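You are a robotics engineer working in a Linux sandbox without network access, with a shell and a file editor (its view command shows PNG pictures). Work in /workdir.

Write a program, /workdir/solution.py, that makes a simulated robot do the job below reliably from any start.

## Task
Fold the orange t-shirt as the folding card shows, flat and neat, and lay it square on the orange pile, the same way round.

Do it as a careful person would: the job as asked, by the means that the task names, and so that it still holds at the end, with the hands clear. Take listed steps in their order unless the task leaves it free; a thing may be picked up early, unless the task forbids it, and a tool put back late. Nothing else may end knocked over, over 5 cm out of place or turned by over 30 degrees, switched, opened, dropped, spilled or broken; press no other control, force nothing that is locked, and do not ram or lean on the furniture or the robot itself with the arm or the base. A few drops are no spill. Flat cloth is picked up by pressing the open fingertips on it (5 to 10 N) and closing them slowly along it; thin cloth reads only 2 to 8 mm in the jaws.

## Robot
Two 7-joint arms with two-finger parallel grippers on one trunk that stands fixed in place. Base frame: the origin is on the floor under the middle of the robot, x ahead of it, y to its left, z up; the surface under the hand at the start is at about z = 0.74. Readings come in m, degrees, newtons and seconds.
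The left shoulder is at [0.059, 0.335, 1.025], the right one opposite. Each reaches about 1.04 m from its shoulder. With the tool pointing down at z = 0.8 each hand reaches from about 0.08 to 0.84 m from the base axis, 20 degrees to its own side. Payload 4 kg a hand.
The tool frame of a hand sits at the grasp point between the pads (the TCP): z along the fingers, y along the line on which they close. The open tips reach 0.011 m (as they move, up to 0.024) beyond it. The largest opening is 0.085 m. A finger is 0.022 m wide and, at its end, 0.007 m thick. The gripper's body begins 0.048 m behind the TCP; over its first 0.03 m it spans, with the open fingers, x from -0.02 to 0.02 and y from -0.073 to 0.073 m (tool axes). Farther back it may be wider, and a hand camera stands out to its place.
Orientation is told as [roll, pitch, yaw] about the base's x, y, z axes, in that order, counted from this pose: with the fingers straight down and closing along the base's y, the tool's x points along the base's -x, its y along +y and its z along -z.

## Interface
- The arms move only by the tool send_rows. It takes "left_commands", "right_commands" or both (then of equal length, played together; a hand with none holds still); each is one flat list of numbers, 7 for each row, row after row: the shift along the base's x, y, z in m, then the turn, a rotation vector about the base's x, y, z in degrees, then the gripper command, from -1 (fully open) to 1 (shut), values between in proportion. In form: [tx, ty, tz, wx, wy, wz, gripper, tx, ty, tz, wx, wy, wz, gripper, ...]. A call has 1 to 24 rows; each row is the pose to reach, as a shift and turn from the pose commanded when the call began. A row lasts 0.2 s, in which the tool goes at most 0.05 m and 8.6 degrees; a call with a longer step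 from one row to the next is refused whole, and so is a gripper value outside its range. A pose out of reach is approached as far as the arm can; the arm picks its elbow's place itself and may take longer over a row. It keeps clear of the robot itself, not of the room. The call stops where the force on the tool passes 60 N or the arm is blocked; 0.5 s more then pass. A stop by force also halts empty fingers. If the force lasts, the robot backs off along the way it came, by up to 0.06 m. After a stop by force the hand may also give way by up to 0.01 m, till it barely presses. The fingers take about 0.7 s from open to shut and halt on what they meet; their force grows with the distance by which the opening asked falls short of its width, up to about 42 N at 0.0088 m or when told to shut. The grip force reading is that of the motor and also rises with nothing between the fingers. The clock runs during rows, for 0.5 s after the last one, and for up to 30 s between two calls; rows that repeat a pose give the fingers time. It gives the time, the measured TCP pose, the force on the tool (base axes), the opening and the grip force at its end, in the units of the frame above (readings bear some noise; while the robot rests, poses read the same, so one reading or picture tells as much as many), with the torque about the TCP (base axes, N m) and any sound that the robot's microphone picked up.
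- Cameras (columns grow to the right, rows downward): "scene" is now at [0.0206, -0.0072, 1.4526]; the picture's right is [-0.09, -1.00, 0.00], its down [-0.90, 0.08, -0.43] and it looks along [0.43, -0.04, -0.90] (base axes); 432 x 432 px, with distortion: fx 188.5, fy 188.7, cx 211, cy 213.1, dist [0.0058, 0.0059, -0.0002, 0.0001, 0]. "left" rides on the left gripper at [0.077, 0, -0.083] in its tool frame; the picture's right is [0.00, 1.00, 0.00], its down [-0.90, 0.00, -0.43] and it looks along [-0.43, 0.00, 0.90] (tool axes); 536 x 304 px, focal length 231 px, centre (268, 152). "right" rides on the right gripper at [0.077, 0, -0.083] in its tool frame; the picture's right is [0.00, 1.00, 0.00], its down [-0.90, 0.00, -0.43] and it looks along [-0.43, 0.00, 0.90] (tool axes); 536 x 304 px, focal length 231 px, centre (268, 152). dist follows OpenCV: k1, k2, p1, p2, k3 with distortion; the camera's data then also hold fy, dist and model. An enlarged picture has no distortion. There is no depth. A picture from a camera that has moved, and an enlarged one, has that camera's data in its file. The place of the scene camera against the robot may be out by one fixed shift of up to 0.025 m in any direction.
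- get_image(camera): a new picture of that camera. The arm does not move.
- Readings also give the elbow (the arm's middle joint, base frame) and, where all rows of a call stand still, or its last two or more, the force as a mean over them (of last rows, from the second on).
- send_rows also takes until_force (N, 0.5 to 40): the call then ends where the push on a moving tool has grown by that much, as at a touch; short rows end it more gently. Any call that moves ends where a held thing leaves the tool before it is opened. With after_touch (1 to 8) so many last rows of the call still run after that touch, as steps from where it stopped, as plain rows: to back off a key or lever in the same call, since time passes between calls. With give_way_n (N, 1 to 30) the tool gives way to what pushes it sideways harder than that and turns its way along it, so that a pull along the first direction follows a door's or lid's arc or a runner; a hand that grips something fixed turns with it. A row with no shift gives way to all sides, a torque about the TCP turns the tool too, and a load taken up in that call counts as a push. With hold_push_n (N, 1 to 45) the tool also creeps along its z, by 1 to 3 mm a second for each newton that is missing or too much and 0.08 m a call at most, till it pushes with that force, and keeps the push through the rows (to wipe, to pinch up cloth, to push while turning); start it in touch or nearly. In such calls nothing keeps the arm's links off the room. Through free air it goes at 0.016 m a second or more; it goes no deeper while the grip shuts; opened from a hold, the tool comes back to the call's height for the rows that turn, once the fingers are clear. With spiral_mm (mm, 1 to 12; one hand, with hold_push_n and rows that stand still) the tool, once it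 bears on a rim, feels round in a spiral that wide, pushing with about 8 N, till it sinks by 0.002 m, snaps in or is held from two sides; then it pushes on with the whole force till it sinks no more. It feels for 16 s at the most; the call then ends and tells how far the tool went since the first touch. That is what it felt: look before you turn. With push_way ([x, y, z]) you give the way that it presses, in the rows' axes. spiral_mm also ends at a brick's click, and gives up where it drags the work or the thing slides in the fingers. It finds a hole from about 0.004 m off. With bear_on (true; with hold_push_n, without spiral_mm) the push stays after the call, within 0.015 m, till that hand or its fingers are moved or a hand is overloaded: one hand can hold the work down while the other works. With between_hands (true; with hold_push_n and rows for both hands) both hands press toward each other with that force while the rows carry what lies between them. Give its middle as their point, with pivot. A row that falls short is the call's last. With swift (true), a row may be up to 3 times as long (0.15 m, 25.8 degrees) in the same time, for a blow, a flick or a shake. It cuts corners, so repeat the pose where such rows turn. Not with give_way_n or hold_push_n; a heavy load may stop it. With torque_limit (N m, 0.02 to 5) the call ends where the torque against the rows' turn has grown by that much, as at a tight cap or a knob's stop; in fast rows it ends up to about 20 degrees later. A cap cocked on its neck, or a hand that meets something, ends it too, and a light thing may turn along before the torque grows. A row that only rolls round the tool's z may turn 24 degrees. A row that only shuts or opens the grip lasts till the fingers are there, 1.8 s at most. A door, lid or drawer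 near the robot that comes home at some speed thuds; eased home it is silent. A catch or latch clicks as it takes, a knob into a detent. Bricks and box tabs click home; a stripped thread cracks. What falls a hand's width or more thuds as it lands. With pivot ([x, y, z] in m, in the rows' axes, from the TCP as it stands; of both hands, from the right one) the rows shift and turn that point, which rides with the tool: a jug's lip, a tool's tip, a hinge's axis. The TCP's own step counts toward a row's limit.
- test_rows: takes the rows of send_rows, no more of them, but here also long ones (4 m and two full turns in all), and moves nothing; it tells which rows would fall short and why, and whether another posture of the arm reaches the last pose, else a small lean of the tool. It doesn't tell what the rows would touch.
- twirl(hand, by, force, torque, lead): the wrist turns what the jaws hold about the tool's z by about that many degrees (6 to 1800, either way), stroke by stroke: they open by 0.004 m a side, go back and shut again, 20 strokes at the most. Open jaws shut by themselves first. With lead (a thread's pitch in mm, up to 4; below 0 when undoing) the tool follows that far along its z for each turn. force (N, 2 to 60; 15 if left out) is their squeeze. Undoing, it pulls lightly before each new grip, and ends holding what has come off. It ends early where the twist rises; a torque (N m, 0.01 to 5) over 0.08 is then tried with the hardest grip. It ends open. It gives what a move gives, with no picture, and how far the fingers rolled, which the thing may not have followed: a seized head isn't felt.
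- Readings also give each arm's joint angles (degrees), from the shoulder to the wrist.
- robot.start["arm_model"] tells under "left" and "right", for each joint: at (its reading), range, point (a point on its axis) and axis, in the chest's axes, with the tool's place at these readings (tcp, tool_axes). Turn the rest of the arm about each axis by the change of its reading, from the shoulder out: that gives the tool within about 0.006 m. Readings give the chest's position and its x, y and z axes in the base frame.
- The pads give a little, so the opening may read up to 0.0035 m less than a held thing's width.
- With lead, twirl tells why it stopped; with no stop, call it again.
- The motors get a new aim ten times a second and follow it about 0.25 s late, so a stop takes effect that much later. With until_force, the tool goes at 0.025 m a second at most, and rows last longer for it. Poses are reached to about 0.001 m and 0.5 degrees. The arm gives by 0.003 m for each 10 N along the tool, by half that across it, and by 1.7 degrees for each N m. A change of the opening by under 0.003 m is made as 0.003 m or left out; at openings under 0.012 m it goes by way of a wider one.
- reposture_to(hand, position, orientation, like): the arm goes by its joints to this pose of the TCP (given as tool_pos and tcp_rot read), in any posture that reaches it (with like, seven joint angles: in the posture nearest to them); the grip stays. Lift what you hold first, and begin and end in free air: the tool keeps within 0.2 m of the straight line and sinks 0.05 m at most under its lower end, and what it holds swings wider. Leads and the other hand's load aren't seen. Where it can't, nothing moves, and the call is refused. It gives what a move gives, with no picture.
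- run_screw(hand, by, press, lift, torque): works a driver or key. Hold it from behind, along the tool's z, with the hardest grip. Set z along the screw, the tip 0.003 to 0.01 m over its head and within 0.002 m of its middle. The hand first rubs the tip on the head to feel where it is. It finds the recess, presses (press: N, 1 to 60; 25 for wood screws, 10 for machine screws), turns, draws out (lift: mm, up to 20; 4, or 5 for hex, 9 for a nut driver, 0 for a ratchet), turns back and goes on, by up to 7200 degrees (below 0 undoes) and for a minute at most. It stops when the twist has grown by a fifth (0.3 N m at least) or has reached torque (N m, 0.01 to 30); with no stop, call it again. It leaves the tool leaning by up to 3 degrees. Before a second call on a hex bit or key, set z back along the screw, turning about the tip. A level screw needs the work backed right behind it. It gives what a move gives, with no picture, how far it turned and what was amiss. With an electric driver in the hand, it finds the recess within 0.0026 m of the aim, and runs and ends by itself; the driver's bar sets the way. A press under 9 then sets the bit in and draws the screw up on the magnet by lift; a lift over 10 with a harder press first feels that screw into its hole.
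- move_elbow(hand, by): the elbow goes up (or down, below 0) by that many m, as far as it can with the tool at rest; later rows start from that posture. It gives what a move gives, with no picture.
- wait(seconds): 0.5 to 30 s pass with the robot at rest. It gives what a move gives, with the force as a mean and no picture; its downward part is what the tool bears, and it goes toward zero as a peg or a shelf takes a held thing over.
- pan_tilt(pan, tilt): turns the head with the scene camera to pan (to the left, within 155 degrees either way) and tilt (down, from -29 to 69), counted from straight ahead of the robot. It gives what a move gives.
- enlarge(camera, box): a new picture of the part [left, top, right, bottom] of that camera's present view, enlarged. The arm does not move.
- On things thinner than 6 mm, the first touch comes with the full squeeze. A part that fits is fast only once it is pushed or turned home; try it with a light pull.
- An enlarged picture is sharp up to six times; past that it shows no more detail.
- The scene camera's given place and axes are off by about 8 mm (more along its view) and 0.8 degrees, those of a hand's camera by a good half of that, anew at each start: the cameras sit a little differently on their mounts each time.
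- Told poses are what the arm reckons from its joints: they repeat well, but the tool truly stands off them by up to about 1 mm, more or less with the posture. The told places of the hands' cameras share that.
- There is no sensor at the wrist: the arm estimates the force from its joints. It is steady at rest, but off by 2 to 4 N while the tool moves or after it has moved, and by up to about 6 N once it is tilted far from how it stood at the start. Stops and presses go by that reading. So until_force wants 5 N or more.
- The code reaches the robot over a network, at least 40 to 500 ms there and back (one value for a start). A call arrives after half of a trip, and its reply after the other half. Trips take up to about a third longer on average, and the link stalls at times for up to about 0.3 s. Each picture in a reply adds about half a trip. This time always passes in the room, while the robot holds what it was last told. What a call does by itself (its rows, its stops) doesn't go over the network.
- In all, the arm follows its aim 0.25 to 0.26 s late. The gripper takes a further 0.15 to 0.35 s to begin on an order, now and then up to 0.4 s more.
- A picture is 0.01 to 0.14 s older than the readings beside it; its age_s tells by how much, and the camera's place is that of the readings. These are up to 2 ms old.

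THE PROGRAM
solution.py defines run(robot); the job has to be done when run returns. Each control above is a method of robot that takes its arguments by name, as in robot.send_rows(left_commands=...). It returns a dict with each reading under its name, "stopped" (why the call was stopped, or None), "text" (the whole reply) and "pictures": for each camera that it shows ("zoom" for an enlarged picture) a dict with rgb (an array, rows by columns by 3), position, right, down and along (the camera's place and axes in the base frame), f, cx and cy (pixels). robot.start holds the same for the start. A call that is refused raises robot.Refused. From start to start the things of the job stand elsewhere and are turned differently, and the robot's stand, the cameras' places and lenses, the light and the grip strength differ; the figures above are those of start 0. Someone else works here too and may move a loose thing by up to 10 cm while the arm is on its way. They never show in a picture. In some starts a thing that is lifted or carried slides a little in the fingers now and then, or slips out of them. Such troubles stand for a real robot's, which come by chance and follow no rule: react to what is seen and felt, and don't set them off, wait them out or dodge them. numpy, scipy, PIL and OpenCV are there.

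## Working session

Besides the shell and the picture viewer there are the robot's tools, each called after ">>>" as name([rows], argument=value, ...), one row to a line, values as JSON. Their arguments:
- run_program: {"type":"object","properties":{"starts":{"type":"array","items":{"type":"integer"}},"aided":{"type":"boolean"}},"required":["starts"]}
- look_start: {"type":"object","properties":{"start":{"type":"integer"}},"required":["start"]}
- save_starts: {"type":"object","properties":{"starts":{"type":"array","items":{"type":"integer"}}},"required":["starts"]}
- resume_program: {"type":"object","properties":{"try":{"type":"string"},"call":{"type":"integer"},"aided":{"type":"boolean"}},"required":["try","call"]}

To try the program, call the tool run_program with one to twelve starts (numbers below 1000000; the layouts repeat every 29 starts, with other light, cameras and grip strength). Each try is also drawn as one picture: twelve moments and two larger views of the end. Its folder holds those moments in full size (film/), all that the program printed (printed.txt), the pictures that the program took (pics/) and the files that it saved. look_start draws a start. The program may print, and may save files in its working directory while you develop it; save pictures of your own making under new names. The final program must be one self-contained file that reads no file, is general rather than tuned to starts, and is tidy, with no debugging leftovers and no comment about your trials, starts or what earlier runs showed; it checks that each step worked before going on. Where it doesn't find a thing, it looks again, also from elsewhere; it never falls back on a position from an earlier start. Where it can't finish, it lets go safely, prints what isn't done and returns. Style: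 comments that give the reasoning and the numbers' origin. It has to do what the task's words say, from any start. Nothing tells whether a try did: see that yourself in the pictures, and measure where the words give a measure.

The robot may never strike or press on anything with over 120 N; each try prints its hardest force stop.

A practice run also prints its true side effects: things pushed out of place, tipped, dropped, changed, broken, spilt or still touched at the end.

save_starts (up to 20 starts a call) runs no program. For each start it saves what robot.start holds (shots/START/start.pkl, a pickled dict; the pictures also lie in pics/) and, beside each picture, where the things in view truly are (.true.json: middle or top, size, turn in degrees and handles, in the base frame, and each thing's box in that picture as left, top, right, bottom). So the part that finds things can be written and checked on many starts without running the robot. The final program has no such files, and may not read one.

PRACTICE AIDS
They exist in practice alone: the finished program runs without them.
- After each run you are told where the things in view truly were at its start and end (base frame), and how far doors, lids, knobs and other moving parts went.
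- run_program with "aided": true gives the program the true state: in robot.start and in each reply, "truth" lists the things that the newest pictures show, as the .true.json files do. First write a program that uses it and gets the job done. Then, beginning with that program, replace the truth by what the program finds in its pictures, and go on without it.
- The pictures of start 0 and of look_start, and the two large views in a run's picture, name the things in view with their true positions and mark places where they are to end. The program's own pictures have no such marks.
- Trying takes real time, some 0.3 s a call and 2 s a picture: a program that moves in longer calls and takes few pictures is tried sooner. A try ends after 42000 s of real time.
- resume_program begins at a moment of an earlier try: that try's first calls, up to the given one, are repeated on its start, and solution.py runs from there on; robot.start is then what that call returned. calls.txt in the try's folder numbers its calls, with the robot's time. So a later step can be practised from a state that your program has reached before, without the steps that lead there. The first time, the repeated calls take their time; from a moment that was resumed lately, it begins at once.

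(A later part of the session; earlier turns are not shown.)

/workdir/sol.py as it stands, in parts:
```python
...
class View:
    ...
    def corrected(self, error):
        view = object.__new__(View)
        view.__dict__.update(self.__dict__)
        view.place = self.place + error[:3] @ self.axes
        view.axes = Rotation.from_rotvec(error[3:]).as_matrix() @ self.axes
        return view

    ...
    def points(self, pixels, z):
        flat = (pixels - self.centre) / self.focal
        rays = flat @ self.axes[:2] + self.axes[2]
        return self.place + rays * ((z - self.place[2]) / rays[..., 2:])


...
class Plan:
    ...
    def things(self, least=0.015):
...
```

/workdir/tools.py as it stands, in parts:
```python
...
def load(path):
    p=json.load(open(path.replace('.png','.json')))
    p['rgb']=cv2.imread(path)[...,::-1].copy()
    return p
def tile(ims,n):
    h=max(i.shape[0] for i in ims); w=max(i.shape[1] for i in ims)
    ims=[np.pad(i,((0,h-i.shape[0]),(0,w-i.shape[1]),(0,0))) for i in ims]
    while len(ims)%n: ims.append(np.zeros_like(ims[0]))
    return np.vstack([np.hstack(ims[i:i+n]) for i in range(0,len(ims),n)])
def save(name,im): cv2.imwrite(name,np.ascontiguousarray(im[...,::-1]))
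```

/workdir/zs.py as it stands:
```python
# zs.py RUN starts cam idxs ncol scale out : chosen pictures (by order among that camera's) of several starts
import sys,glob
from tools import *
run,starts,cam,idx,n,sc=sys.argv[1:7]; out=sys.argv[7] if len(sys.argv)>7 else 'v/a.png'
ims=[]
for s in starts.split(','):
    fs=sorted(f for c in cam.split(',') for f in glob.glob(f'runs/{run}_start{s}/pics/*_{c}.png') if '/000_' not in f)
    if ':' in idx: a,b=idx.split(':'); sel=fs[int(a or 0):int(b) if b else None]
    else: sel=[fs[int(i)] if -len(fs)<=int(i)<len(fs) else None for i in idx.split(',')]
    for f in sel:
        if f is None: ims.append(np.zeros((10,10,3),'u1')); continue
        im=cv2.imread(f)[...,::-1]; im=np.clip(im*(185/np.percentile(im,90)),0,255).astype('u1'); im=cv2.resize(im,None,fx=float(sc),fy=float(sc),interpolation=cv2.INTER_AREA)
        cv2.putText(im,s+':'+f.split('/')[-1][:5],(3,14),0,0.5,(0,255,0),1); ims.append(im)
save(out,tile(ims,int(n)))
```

View /workdir/v/a.png

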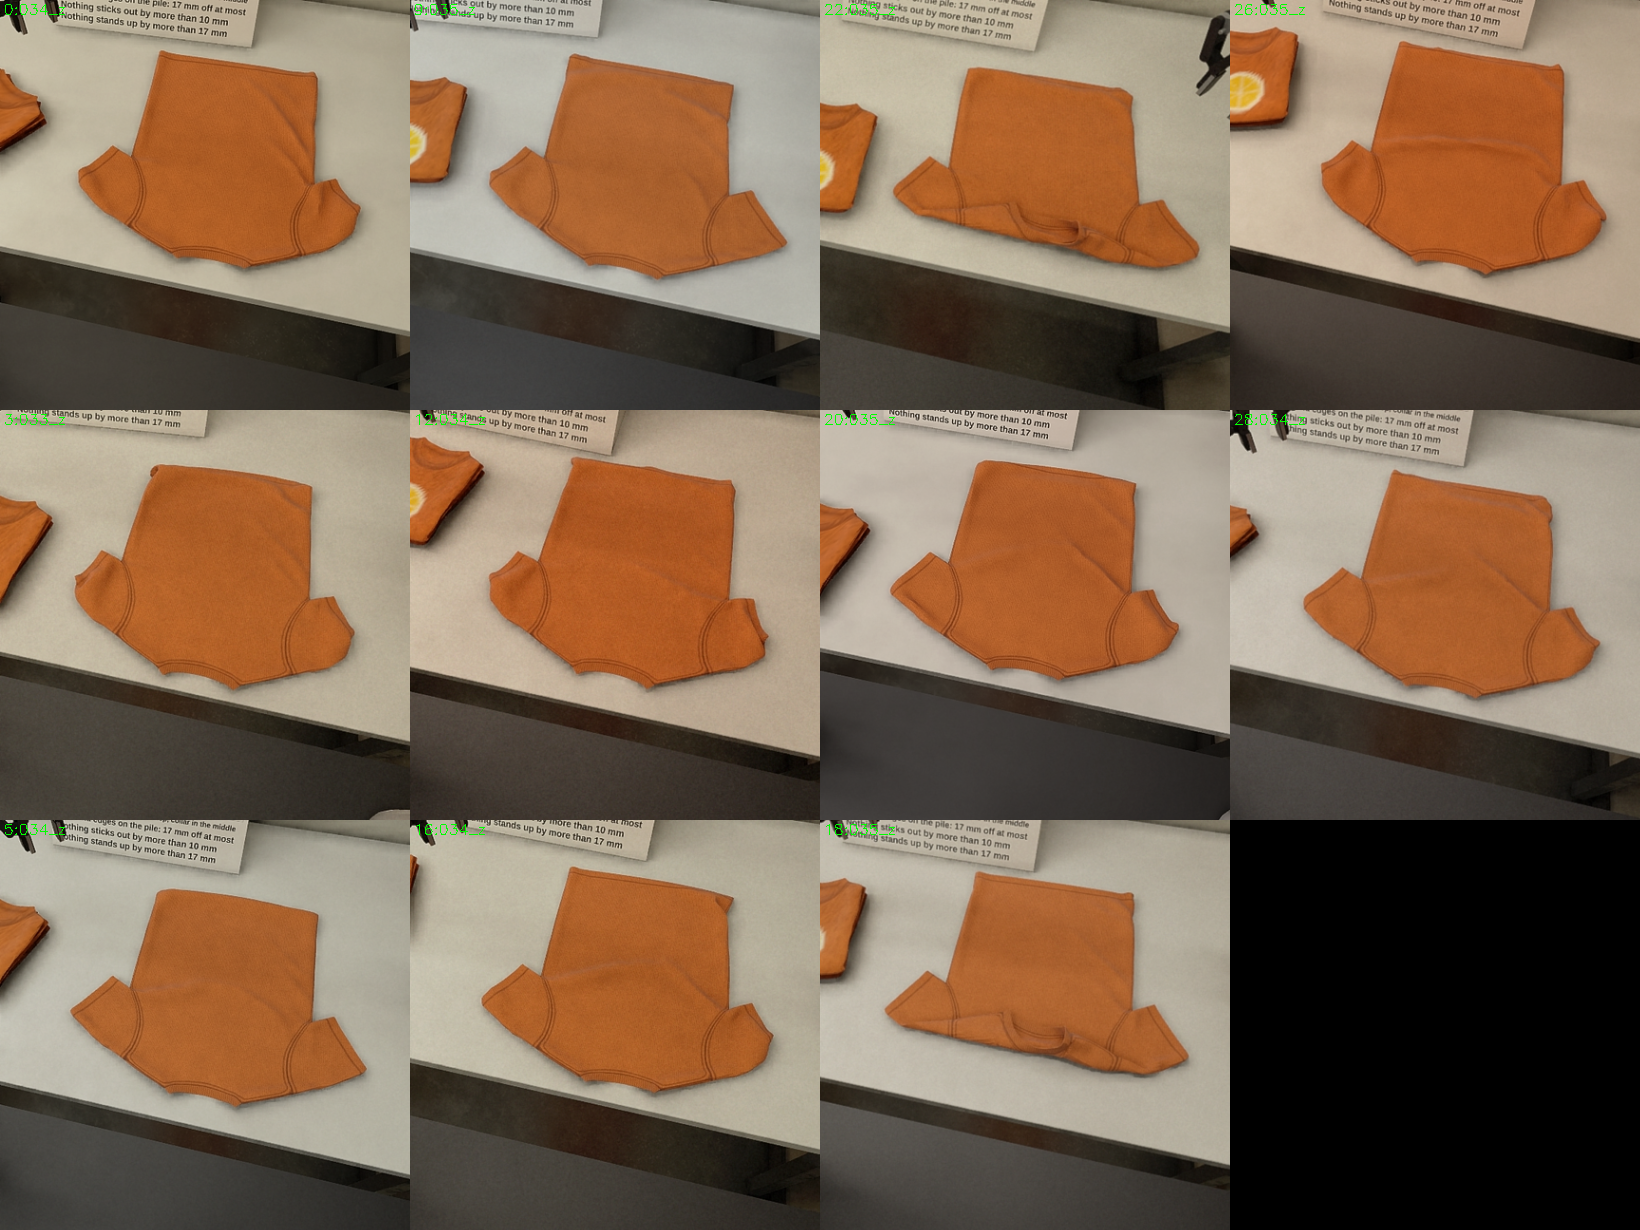

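View /workdir/v/b.png

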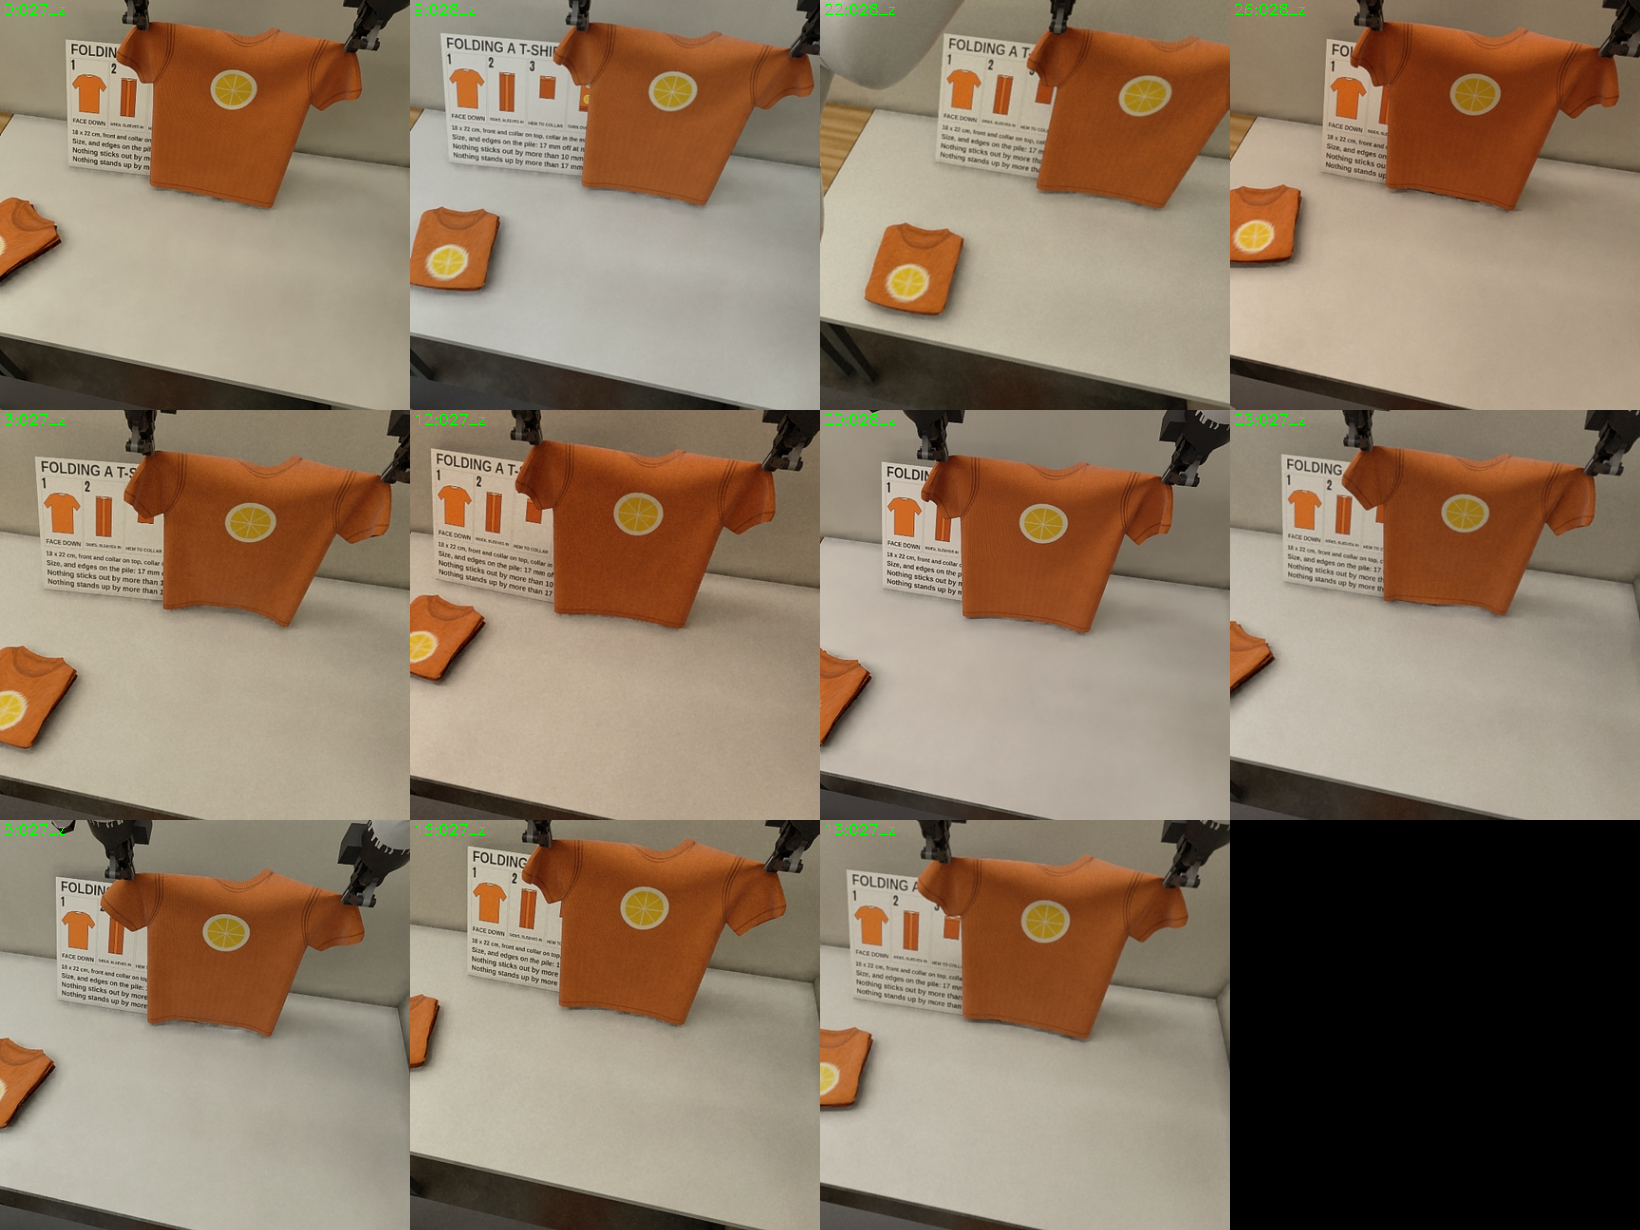

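```bash
cd /workdir && ls runs; for f in exp1 exp2 exp3 exp4 exp5; do echo "== $f"; grep -n -i "hem\|flip\|lat" $f.py | cut -c1-190 | head -24; done; cat fake.py
```

```text
003_start0
004_start0
005_start0
005_start19
005_start3
005_start5
006_start11
006_start18
006_start23
006_start28
006_start3
006_start5
006_start6
007_start18
008_start18
009_start0
009_start12
009_start16
009_start18
009_start20
009_start22
009_start26
009_start3
009_start5
009_start9
010_start0
010_start12
010_start16
010_start18
010_start20
010_start22
010_start26
010_start28
010_start3
010_start5
010_start9
== exp1
4:    # right hand pinches near hem corner; left watches
== exp2
4:    hem=(c[0]+c[1])/2; u=neck-hem; u[2]=0; L=np.linalg.norm(u); u/=L; v=np.cross(UP,u); yaw=np.degrees(np.arctan2(u[1],u[0]))
11:        spec={h:(hem+u*d+v*SIDE[h]*0.12,ori(0,0,yaw-90*SIDE[h])) for h in HANDS}
15:        x0=hem[0]; yc=0.0
16:        def W(x,z,tilt=0,f=1): return {h:(np.array([x,hem[1]*(1-f)+yc*f+SIDE[h]*0.12,z]),rot([0,1,0],tilt)@ori(0,0,yaw*(1-f)-90*SIDE[h]),0) for h in HANDS}
30:        x0=hem[0]; yc=0.0
42:        spec={'left':(hem+u*s['left']-v*a['left'],ori(0,0,yaw)),'right':(hem+u*s['right']-v*a['right'],ori(0,0,yaw))}
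52:                tip=hem+u*s[h]-v*(0.085+(r+w/2*(1-t))*np.cos(np.pi*t))+UP*(0.75*r*np.sin(np.pi*t)+0.012*t)
== exp3
1:def flipH(g,A,lat,w,d,tilt,stretch):
2:    hem,u,v,yaw=frame(g)
3:    spec={h:edge_spec(hem+v*SIDE[h]*lat,u,ori(0,0,yaw-90*SIDE[h]),w,d,tilt) for h in HANDS}
6:    x0=hem[0]
7:    def W(x,z,t=0,f=1): return {h:(np.array([x,hem[1]*(1-f)+SIDE[h]*(lat+stretch/2),z]),rot([0,1,0],t)@ori(0,0,yaw*(1-f)-90*SIDE[h]),0) for h in HANDS}
13:def flipS(g,A,lat,w,d,tilt,stretch):
14:    hem,u,v,yaw=frame(g); st=s_top(lat)
15:    spec={h:edge_spec(hem+u*st+v*SIDE[h]*lat,-u,ori(0,0,yaw-90*SIDE[h]),w,d,tilt) for h in HANDS}
18:    x0=hem[0]; y0=(hem+u*st)[1]; Z=0.74+st-d+TIP
19:    def W(x,z,t=0,f=1): return {h:(np.array([x,y0*(1-f)+SIDE[h]*(lat+stretch/2),z]),rot([0,1,0],t)@ori(0,0,yaw*(1-f)-90*SIDE[h]),0) for h in HANDS}
26:def sidefold(g,A,side,hem,u,v,yaw,d,tilt,lean,F=0.087):
28:    w=d+0.01; S={oth:0.018,own:0.333}; LAT={oth:0.166,own:0.257}; D={oth:d,own:d+0.006}; n=-side*v
29:    spec={h:edge_spec(hem+u*S[h]+v*side*LAT[h],n,ori(0,0,yaw),w+D[h]-d,D[h],tilt) for h in HANDS}
35:            r=LAT[h]-D[h]-F; R=rot(u,side*(lean*t*(h==oth)))@ori(0,0,yaw)
36:            tip=hem+u*S[h]+v*side*(F+spec[h][2]/2+r*np.cos(np.pi*t))+UP*(0.7*r*np.sin(np.pi*t)+0.002+0.014*t)
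44:    hem,u,v,yaw=frame(g); w=d+0.01
45:    sidefold(g,A,-1,hem,u,v,yaw,d,tilt,lean); hem=hem-v*w/2
46:    sidefold(g,A,1,hem,u,v,yaw,d,tilt,lean); hem=hem+v*w/2
47:    lat=0.058; d2=d+0.006; w=d2+0.012
48:    spec={h:edge_spec(hem+v*SIDE[h]*lat,u,ori(0,0,yaw-90*SIDE[h]),w,d2,tilt+3,0.004) for h in HANDS}
56:            tip=hem+u*(0.215-w/2-r*np.cos(np.pi*t))+v*SIDE[h]*lat+UP*(0.65*r*np.sin(np.pi*t)+0.004+0.022*t)
66:    f,args={(0.45,-0.003):(flipH,(0.15,0.022,0.012,0,0.008)),(0.503,0.036):(flipH,(0.15,0.028,0.018,4,0.02)),
67:      (0.439,0.002):(flipS,(0.165,0.026,0.016,4,0.0)),(0.466,-0.029):(flipS,(0.195,0.026,0.016,0,0.0)),(0.465,-0.031):(flipS,(0.23,0.026,0.016,4,0.0)),
== exp4
== exp5
16:    c,a,b,t,u,v=measure(g,np.array(g.truth()['centre'])); lat=0.066
18:    sp={h:rolled(E+v*SIDE[h]*lat,u,t,h,0,10*(h=='left'),0.04,0.03,0.008) for h in HANDS}
22:    def W(s,z): return {h:(x0+u*s+v*SIDE[h]*lat+UP*(z+TIP),ori(0,0,t-90*SIDE[h]),0) for h in HANDS}
29:    sp={h:rolled(E+v*SIDE[h]*(lat-0.005),-u,t,h,roll,8*(h=='left'),0.04,0.03,0.008) for h in HANDS}
37:            out[h]=(o+Y@[s,SIDE[h]*(lat-0.005),z]-R[:,2]*TIP,R,0)
"""kinematic stand-in for the robot with a painted world, to catch slips of the pen and reach problems before a slow run"""
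import pickle,json,sys,numpy as np,cv2
from lib0 import Arm,arms,ori,rpy,Rot,HANDS
import tools
def segdist(a0,a1,b0,b1):
    t=np.linspace(0,1,9)[:,None]; A=a0+(a1-a0)*t; B=b0+(b1-b0)*t
    return np.linalg.norm(A[:,None]-B[None],axis=2).min()
class Fake:
    class Refused(Exception): pass
    def __init__(s,n,S,dp=(0,0,0)):
        s.S=S; s.start=pickle.load(open(f'shots/{n}/start.pkl','rb')); T=json.load(open(f'shots/{n}/pics/000_scene.true.json'))['things']; s.start['truth']=T
        s.A=arms(s); s.q={h:s.A[h].q0.copy() for h in HANDS}; s.t=0; s.w={h:.085 for h in HANDS}; s.miny=0; s.gap=9; s.pinches=0; s.bad=[]; s.j7=0; s.minx=9
        sh=[t for t in T if t['name']=='orange t-shirt'][0]; nk=np.array(sh['neck']); c=np.array(sh['own_corners']); u=nk-np.array(sh['centre']); yaw=np.degrees(np.arctan2(u[1],u[0]))
        s.sh=S.Frame([*(nk-0.433*u/np.linalg.norm(u))[:2],0.742],yaw); s.clip=[-1,1,0]; s.up=True
        for t in T:
            if t['name'].startswith('folded'): t['centre'][0]+=dp[0]; t['centre'][1]+=dp[1]; t['yaw']+=dp[2]
        p=max([t for t in T if t['name'].startswith('folded')],key=lambda t:t['centre'][2]); s.pile=S.Frame([*p['centre'][:2],0.782],(p['yaw']+270)%360-180)
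        s.cam=dict(position=[0.02,0,1.45],f=190.,cx=216.,cy=216.); R=Rot.from_euler('ZY',[12,58],degrees=True).as_matrix(); s.cam.update(right=-R[:,1],down=-R[:,2],along=R[:,0]); s.onpile=False
    def paint(s,c,shape):
        im=np.full(shape+(3,),175,'u1'); S=s.S
        def poly(P,col):
            u,v=tools.project(c,P); cv2.fillPoly(im,[(np.c_[u,v]*16).astype('i4')],col,cv2.LINE_AA,4)
        a=np.linspace(0,6.28,30)
        for z in np.linspace(-0.04,0,9): poly(s.pile.at(np.array([-1,1,1,-1])*0.1145,np.array([-1,-1,1,1])*0.0945,z),(170,92,38))
        poly(s.pile.at(-0.03+0.04*np.cos(a),0.04*np.sin(a)),(215,185,25))
        if not s.onpile:
            al,ac=S.shirt_outline(); poly(s.sh.at(np.maximum(al,s.clip[2]),np.clip(ac,*s.clip[:2])),(170,92,38))
            if s.up: poly(s.sh.at(0.3+0.04*np.cos(a),0.04*np.sin(a)),(215,185,25))
        return dict(c,rgb=im)
    def rd(s):
        r={'clock':s.t,'stopped':None,'text':'','pictures':{}}
        for h in HANDS:
            p,R,pts,_=s.A[h].fk(s.q[h]); r[h+'_tool_pos']=p.round(4).tolist(); r[h+'_tcp_rot']=rpy(R).round(1).tolist(); r[h+'_joint angles']=s.q[h].round(1).tolist(); r[h+'_elbow']=pts[3].round(3).tolist(); r[h+'_force']=[0,0,0]; r[h+'_opening']=round(max(s.w[h],0.004),4)
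        return r
    def send_rows(s,**kw):
        hs=[h for h in HANDS if h+'_commands' in kw]; rows={h:np.array(kw[h+'_commands']).reshape(-1,7) for h in hs}; P0={h:s.A[h].fk(s.q[h]) for h in hs}; last={h:np.zeros(7) for h in hs}; worst=dict.fromkeys(hs,0)
        for i in range(len(rows[hs[0]])):
            assert i<24
            for h in hs:
                r=rows[h][i]; assert np.linalg.norm(r[:3]-last[h][:3])<=0.05,r
                assert np.degrees((Rot.from_rotvec(r[3:6],degrees=True)*Rot.from_rotvec(last[h][3:6],degrees=True).inv()).magnitude())<=8.6
                last[h]=r; s.q[h],e=s.A[h].ik(P0[h][0]+r[:3],Rot.from_rotvec(r[3:6],degrees=True).as_matrix()@P0[h][1],s.q[h],it=5); worst[h]=max(worst[h],e); s.j7=max(s.j7,abs(s.q[h][6]))
            L={}
            for h in HANDS:
                p,R,pts,_=s.A[h].fk(s.q[h]); L[h]=[pts[1],pts[3],pts[5],p-R[:,2]*0.09]; ys=np.r_[pts[:,1],(p+R@[0.09,0,-0.083])[1]+0.04]
                if ys.min()<s.miny and s.t>5: s.miny=ys.min(); s.wy=(s.pinches,int(ys.argmin()))
            g=min((segdist(L['left'][a],L['left'][a+1],L['right'][b],L['right'][b+1]),a,b) for a in range(3) for b in range(3))
            if g[0]<s.gap: s.gap=g[0]; s.wg=(s.pinches,s.held if hasattr(s,'held') else 0,g[1:],np.round(L['left'][1:],2).tolist(),np.round(L['right'][1:],2).tolist())
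        for h in hs:
            if worst[h]>0.002: s.bad.append('%s@%d:%.3f q%s'%(h[0],s.pinches,worst[h],s.q[h].round().astype(int)))
        was=s.w[hs[0]]
        for h in hs: s.w[h]=(1-rows[h][-1][6])*0.0425
        if 'hold_push_n' in kw and s.w[hs[0]]==0: s.pinches+=1; s.held=True
        if getattr(s,'held',0) and s.w[hs[0]]>0:
            s.held=False; k=s.pinches
            if len(hs)==2 and s.up:
                m=np.mean([s.A[h].fk(s.q[h])[0] for h in HANDS],0); s.sh=s.S.Frame([m[0]+0.36,m[1],0.742],180); s.up=False
            elif s.clip[0]==-1 and len(hs)==2:
                s.clip[int(s.clip[1]==1)]=0.09 if s.clip[1]==1 else -0.09
            elif len(hs)==1:
                p=s.sh.local(s.A[hs[0]].fk(s.q[hs[0]])[0])
                if p[0]>0.2: s.clip[int(p[1]<0)]=-np.sign(p[1])*0.09
            elif s.clip[2]==0: s.clip[2]=0.22
            else: s.onpile=True
        s.t+=0.2*len(rows[hs[0]])+0.7
        return s.rd()
    def reposture_to(s,hand,position,orientation,like):
        s.q[hand],e=s.A[hand].ik(np.array(position),ori(*orientation),like); s.t+=3
        if e>0.002: s.bad.append('repost')
        return s.rd()
    def wait(s,seconds): s.t+=seconds; return s.rd()
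    def pan_tilt(s,pan,tilt): return s.rd()
    def get_image(s,camera):
        if camera=='scene': return dict(s.rd(),pictures={camera:s.paint(s.cam,(432,432))})
        p,R,_,_=s.A[camera].fk(s.q[camera]); c=dict(position=p+R@[0.077,0,-0.083],right=R[:,1],down=R@[-0.9028,0,-0.43],along=R@[-0.43,0,0.9028],f=231.,cx=268.,cy=152.)
        return dict(s.rd(),pictures={camera:s.paint(c,(304,536))})
    def enlarge(s,camera,box):
        n=max(box[2]-box[0],box[3]-box[1]); k=432/n; c=dict(s.cam,f=190*k,cx=216-((box[0]+box[2])/2-216)*k,cy=216-((box[1]+box[3])/2-216)*k)
        return dict(s.rd(),pictures={'zoom':s.paint(c,(432,432))})
if __name__=='__main__':
    import importlib,solution
    for n in sys.argv[1:]:
        importlib.reload(solution); f=Fake(int(n),solution); solution.run(f); print(n,'miny %.3f gap %.3f j7 %.0f t %.0f pinches %d'%(f.miny,f.gap,f.j7,f.t,f.pinches),f.wy,f.wg if f.gap<0.11 else '',*f.bad,flush=True)
```

```bash
cd /workdir && sed -n 1,25p exp3.py; sed -n 62,80p exp3.py; ls runs/006_start3/pics | head -30; python3 zs.py 006 3,28,6,11,23 zoom 0:3 6 0.7
```

```text
def flipH(g,A,lat,w,d,tilt,stretch):
    hem,u,v,yaw=frame(g)
    spec={h:edge_spec(hem+v*SIDE[h]*lat,u,ori(0,0,yaw-90*SIDE[h]),w,d,tilt) for h in HANDS}
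    for h in HANDS: repost(g,A,h,spec[h][0]+[0,0,0.1],spec[h][1])
    pinch2(g,spec); pics(g)
    x0=hem[0]
    def W(x,z,t=0,f=1): return {h:(np.array([x,hem[1]*(1-f)+SIDE[h]*(lat+stretch/2),z]),rot([0,1,0],t)@ori(0,0,yaw*(1-f)-90*SIDE[h]),0) for h in HANDS}
    thru(g,[W(x0+0.03,0.82,0,0.2),W(x0+0.09,1.0,0,0.6),W(x0+0.05,1.21),W(x0-0.01,1.22)],step=0.04); look(g); print('up',opening(g))
    thru(g,[W(x0+0.0,1.17),W(x0+0.10,1.08),W(x0+0.29,0.88),W(x0+0.38,0.80),W(x0+0.41,0.777)],step=0.035); pics(g)
    g.through({h:[(g.pos(h),None,0.035)] for h in HANDS})
    g.through({h:[(g.pos(h)+[0.005,0,0.04],None,None),(g.pos(h)+[-0.03,SIDE[h]*0.04,0.12],None,None)] for h in HANDS}); pics(g)
    g.through({h:[([0.5,SIDE[h]*0.33,1.0],None,None)] for h in HANDS}); look(g); tru(g,'end')
def flipS(g,A,lat,w,d,tilt,stretch):
    hem,u,v,yaw=frame(g); st=s_top(lat)
    spec={h:edge_spec(hem+u*st+v*SIDE[h]*lat,-u,ori(0,0,yaw-90*SIDE[h]),w,d,tilt) for h in HANDS}
    for h in HANDS: repost(g,A,h,spec[h][0]+[-0.04,0,0.1],spec[h][1])
    pinch2(g,spec); pics(g)
    x0=hem[0]; y0=(hem+u*st)[1]; Z=0.74+st-d+TIP
    def W(x,z,t=0,f=1): return {h:(np.array([x,y0*(1-f)+SIDE[h]*(lat+stretch/2),z]),rot([0,1,0],t)@ori(0,0,yaw*(1-f)-90*SIDE[h]),0) for h in HANDS}
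    thru(g,[W(x0+st-0.03,0.83,0,0.2),W(x0+0.30,1.0,-10,0.6),W(x0+0.33,Z+0.02,-25),W(x0+0.44,Z+0.02,-30)],step=0.04); snap(g,(0.6,0,0.98),0.3); print('up',opening(g))
    xe=x0+0.42-st
    thru(g,[W(x0+0.41,Z-0.035,-30),W(x0+0.30,Z-0.14,-30),W(xe+0.10,0.87,-15),W(xe+0.03,0.80,-5),W(xe,0.777,0)],step=0.035); pics(g)
    g.through({h:[(g.pos(h),None,0.035)] for h in HANDS})
    g.through({h:[(g.pos(h)+[-0.005,0,0.04],None,None),(g.pos(h)+[0.03,SIDE[h]*0.04,0.12],None,None)] for h in HANDS}); pics(g)
    g.through({h:[([0.5,SIDE[h]*0.33,1.0],None,None)] for h in HANDS}); look(g); tru(g,'end')
    g.through({h:[([0.45,SIDE[h]*0.3,1.0],None,None)] for h in HANDS}); look(g); tru(g,'half')
def run(robot):
    g=Rig(robot); A=arms(robot); g.scene=robot.start['pictures']['scene']
    cen=g.truth()['centre']
    f,args={(0.45,-0.003):(flipH,(0.15,0.022,0.012,0,0.008)),(0.503,0.036):(flipH,(0.15,0.028,0.018,4,0.02)),
      (0.439,0.002):(flipS,(0.165,0.026,0.016,4,0.0)),(0.466,-0.029):(flipS,(0.195,0.026,0.016,0,0.0)),(0.465,-0.031):(flipS,(0.23,0.026,0.016,4,0.0)),
      (0.476,-0.013):(packet,(0.012,4,30)),(0.479,-0.015):(packet,(0.017,0,15))}[(cen[0],cen[1])]
    print(f.__name__,args); f(g,A,*args); stamp(g,'done')
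000_left.json
000_left.png
000_right.json
000_right.png
000_scene.json
000_scene.png
008_left.json
008_left.png
009_right.json
009_right.png
011_zoom.json
011_zoom.png
014_left.json
014_left.png
015_right.json
015_right.png
018_left.json
018_left.png
019_right.json
019_right.png
022_zoom.json
022_zoom.png
```

View /workdir/v/a.png

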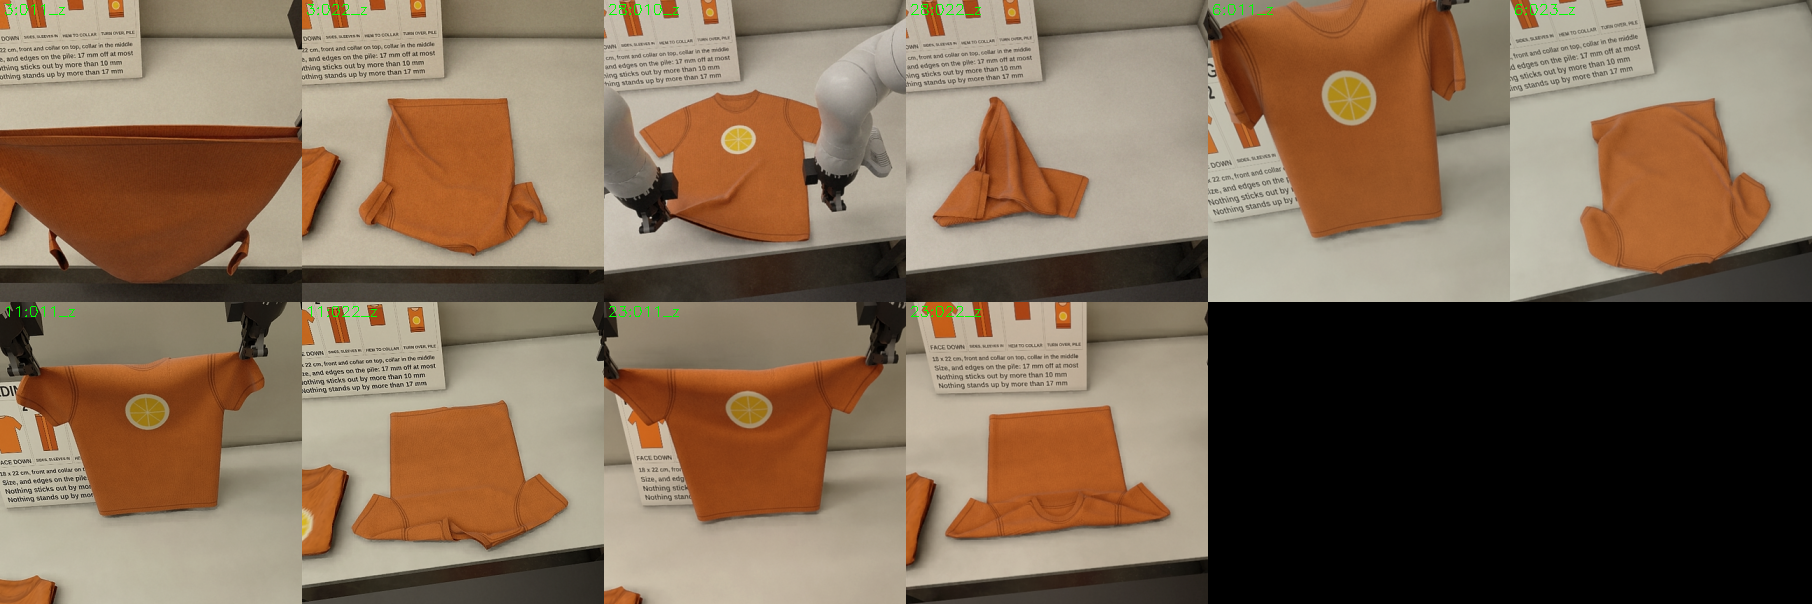

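```bash
cd /workdir && cat tools.py | head -60; python3 -c "
import json;print(json.load(open('shots/0/pics/000_scene.true.json')))"; ls runs/010_start0 runs/010_start0/film; ls runs/010_start0/pics | tail -8
```

```text
import numpy as np, cv2, pickle, json
def project(p,P):
    P=np.asarray(P,float)-np.asarray(p['position'])
    z=P@np.asarray(p['along']); x=P@np.asarray(p['right'])/z; y=P@np.asarray(p['down'])/z
    if 'dist' in p:
        k1,k2,p1,p2,k3=p['dist']; r2=x*x+y*y; s=1+k1*r2+k2*r2**2+k3*r2**3
        x,y=x*s+2*p1*x*y+p2*(r2+2*x*x), y*s+p1*(r2+2*y*y)+2*p2*x*y
    u=p['f']*x+p['cx']; v=p.get('fy',p['f'])*y+p['cy']
    u=np.where(z>0,u,-1e4)
    return u,v
def ortho(p,z=0.74,xr=(0.1,1.0),yr=(-0.8,0.8),res=0.003):
    xs=np.arange(xr[1],xr[0],-res); ys=np.arange(yr[1],yr[0],-res)
    X,Y=np.meshgrid(xs,ys,indexing='ij')
    u,v=project(p,np.stack([X,Y,np.full_like(X,z)],-1))
    return cv2.remap(p['rgb'],u.astype('f4'),v.astype('f4'),cv2.INTER_LINEAR)
def grid(im,xr,yr,res,step=0.1):
    im=im.copy()
    for x in np.arange(np.ceil(xr[0]/step)*step,xr[1],step):
        r=int((xr[1]-x)/res); cv2.line(im,(0,r),(im.shape[1],r),(0,255,255),1); cv2.putText(im,f'{x:.1f}',(0,r-2),0,0.35,(0,0,255),1)
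    for y in np.arange(np.ceil(yr[0]/step)*step,yr[1],step):
        c=int((yr[1]-y)/res); cv2.line(im,(c,0),(c,im.shape[0]),(0,255,255),1); cv2.putText(im,f'{y:.1f}',(c+1,10),0,0.35,(0,0,255),1)
    return im
def load(path):
    p=json.load(open(path.replace('.png','.json')))
    p['rgb']=cv2.imread(path)[...,::-1].copy()
    return p
def tile(ims,n):
    h=max(i.shape[0] for i in ims); w=max(i.shape[1] for i in ims)
    ims=[np.pad(i,((0,h-i.shape[0]),(0,w-i.shape[1]),(0,0))) for i in ims]
    while len(ims)%n: ims.append(np.zeros_like(ims[0]))
    return np.vstack([np.hstack(ims[i:i+n]) for i in range(0,len(ims),n)])
def save(name,im): cv2.imwrite(name,np.ascontiguousarray(im[...,::-1]))
{'time_s': 0.0, 'things': [{'name': 'orange t-shirt', 'centre': [0.521, 0.037, 0.742], 'corners': [[0.282, 0.193, 0.742], [0.298, -0.14, 0.742], [0.648, -0.209, 0.743], [0.623, 0.294, 0.742]], 'top_z': 0.749, 'own_corners': [[0.282, 0.193, 0.742], [0.298, -0.14, 0.742], [0.648, -0.209, 0.743], [0.623, 0.294, 0.742]], 'lies_open': 1.0, 'neck': [0.724, 0.047, 0.742], 'box': [134, 144, 242, 232]}, {'name': 'folded orange t-shirt', 'centre': [0.463, 0.46, 0.771], 'size': [0.189, 0.229, 0.021], 'yaw': -121.0, 'tilt': 0, 'foot_top_z': [0.761, 0.782], 'box': [56, 172, 121, 224]}, {'name': 'folded orange t-shirt', 'centre': [0.471, 0.463, 0.75], 'size': [0.189, 0.229, 0.021], 'yaw': -123.0, 'tilt': 0, 'foot_top_z': [0.738, 0.762], 'box': [88, 174, 123, 224]}, {'name': 'folding card', 'centre': [0.845, 0.199, 0.873], 'size': [0.42, 0.173, 0.265], 'yaw': -87.0, 'tilt': 0, 'foot_top_z': [0.74, 1.005], 'box': [90, 64, 198, 149]}]}
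runs/010_start0:
calls.txt
errors.pkl
film
film.png
log.txt
pics
printed.txt
solution.py

runs/010_start0/film:
00_0s.png
01_3s.png
02_27s.png
03_39s.png
04_54s.png
05_65s.png
06_80s.png
07_92s.png
08_114s.png
09_128s.png
10_149s.png
11_161s.png
090_zoom.json
090_zoom.png
093_zoom.json
093_zoom.png
096_zoom.json
096_zoom.png
098_left.json
098_left.png
```

```bash
cd /workdir && cat > po.py <<'E'
# po.py RUN starts idxs ncol scale [half] [z]: zoom pictures as top-down plans with a 2 cm grid, centred on the shirt
import sys,glob,pickle
from tools import *
import sol
def plan(run,s,i,half=0.28,z=0.745,mid=None):
    fs=sorted(glob.glob(f'runs/{run}_start{s}/pics/*_zoom.png'))
    if not -len(fs)<=i<len(fs): return None,''
    v=sol.View(load(fs[i])).corrected(pickle.load(open(f'runs/{run}_start{s}/errors.pkl','rb'))['scene'])
    if mid is None: mid=v.points(np.array(v.rgb.shape[1::-1])/2*[1,0.95],z)
    return sol.Plan(v,mid,half,z),fs[i].split('/')[-1][:3]
if __name__=='__main__':
    run,starts,idx,n,sc=sys.argv[1:6]; half=float(sys.argv[6]) if len(sys.argv)>6 else 0.28; z=float(sys.argv[7]) if len(sys.argv)>7 else 0.745; ims=[]; sc=float(sc)
    for s in starts.split(','):
        for i in idx.split(','):
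            p,nm=plan(run,s,int(i),0.4,z)
            if p is None: ims.append(np.zeros((9,9,3),'u1')); continue
            t=min(p.things(),key=lambda t:np.linalg.norm(t.middle[:2]-p.corner-0.4)); m=np.round((t.outline.min(0)+t.outline.max(0))/2/0.02)*0.02
            p,_=plan(run,s,int(i),half,z,m); im=np.clip(p.rgb*(190/np.percentile(p.rgb,85)),0,255).astype('u1')
            im=cv2.resize(im[::-1,::-1],None,fx=sc,fy=sc,interpolation=cv2.INTER_AREA); g=im.copy(); N=im.shape[0]
            for k in np.arange(0,N,20*sc): cv2.line(g,(int(k),0),(int(k),N),(0,90,255),1); cv2.line(g,(0,int(k)),(N,int(k)),(0,90,255),1)
            im=cv2.addWeighted(im,0.85,g,0.15,0); cv2.putText(im,'%s:%s %.2f %.2f'%(s,nm,*m[:2]),(3,14),0,0.5,(0,150,0),2); ims.append(im)
    save('v/a.png',tile(ims,int(n)))
E
python3 po.py 010 0,5 5,7,9 3 1.1
```

```text
(no output)
```

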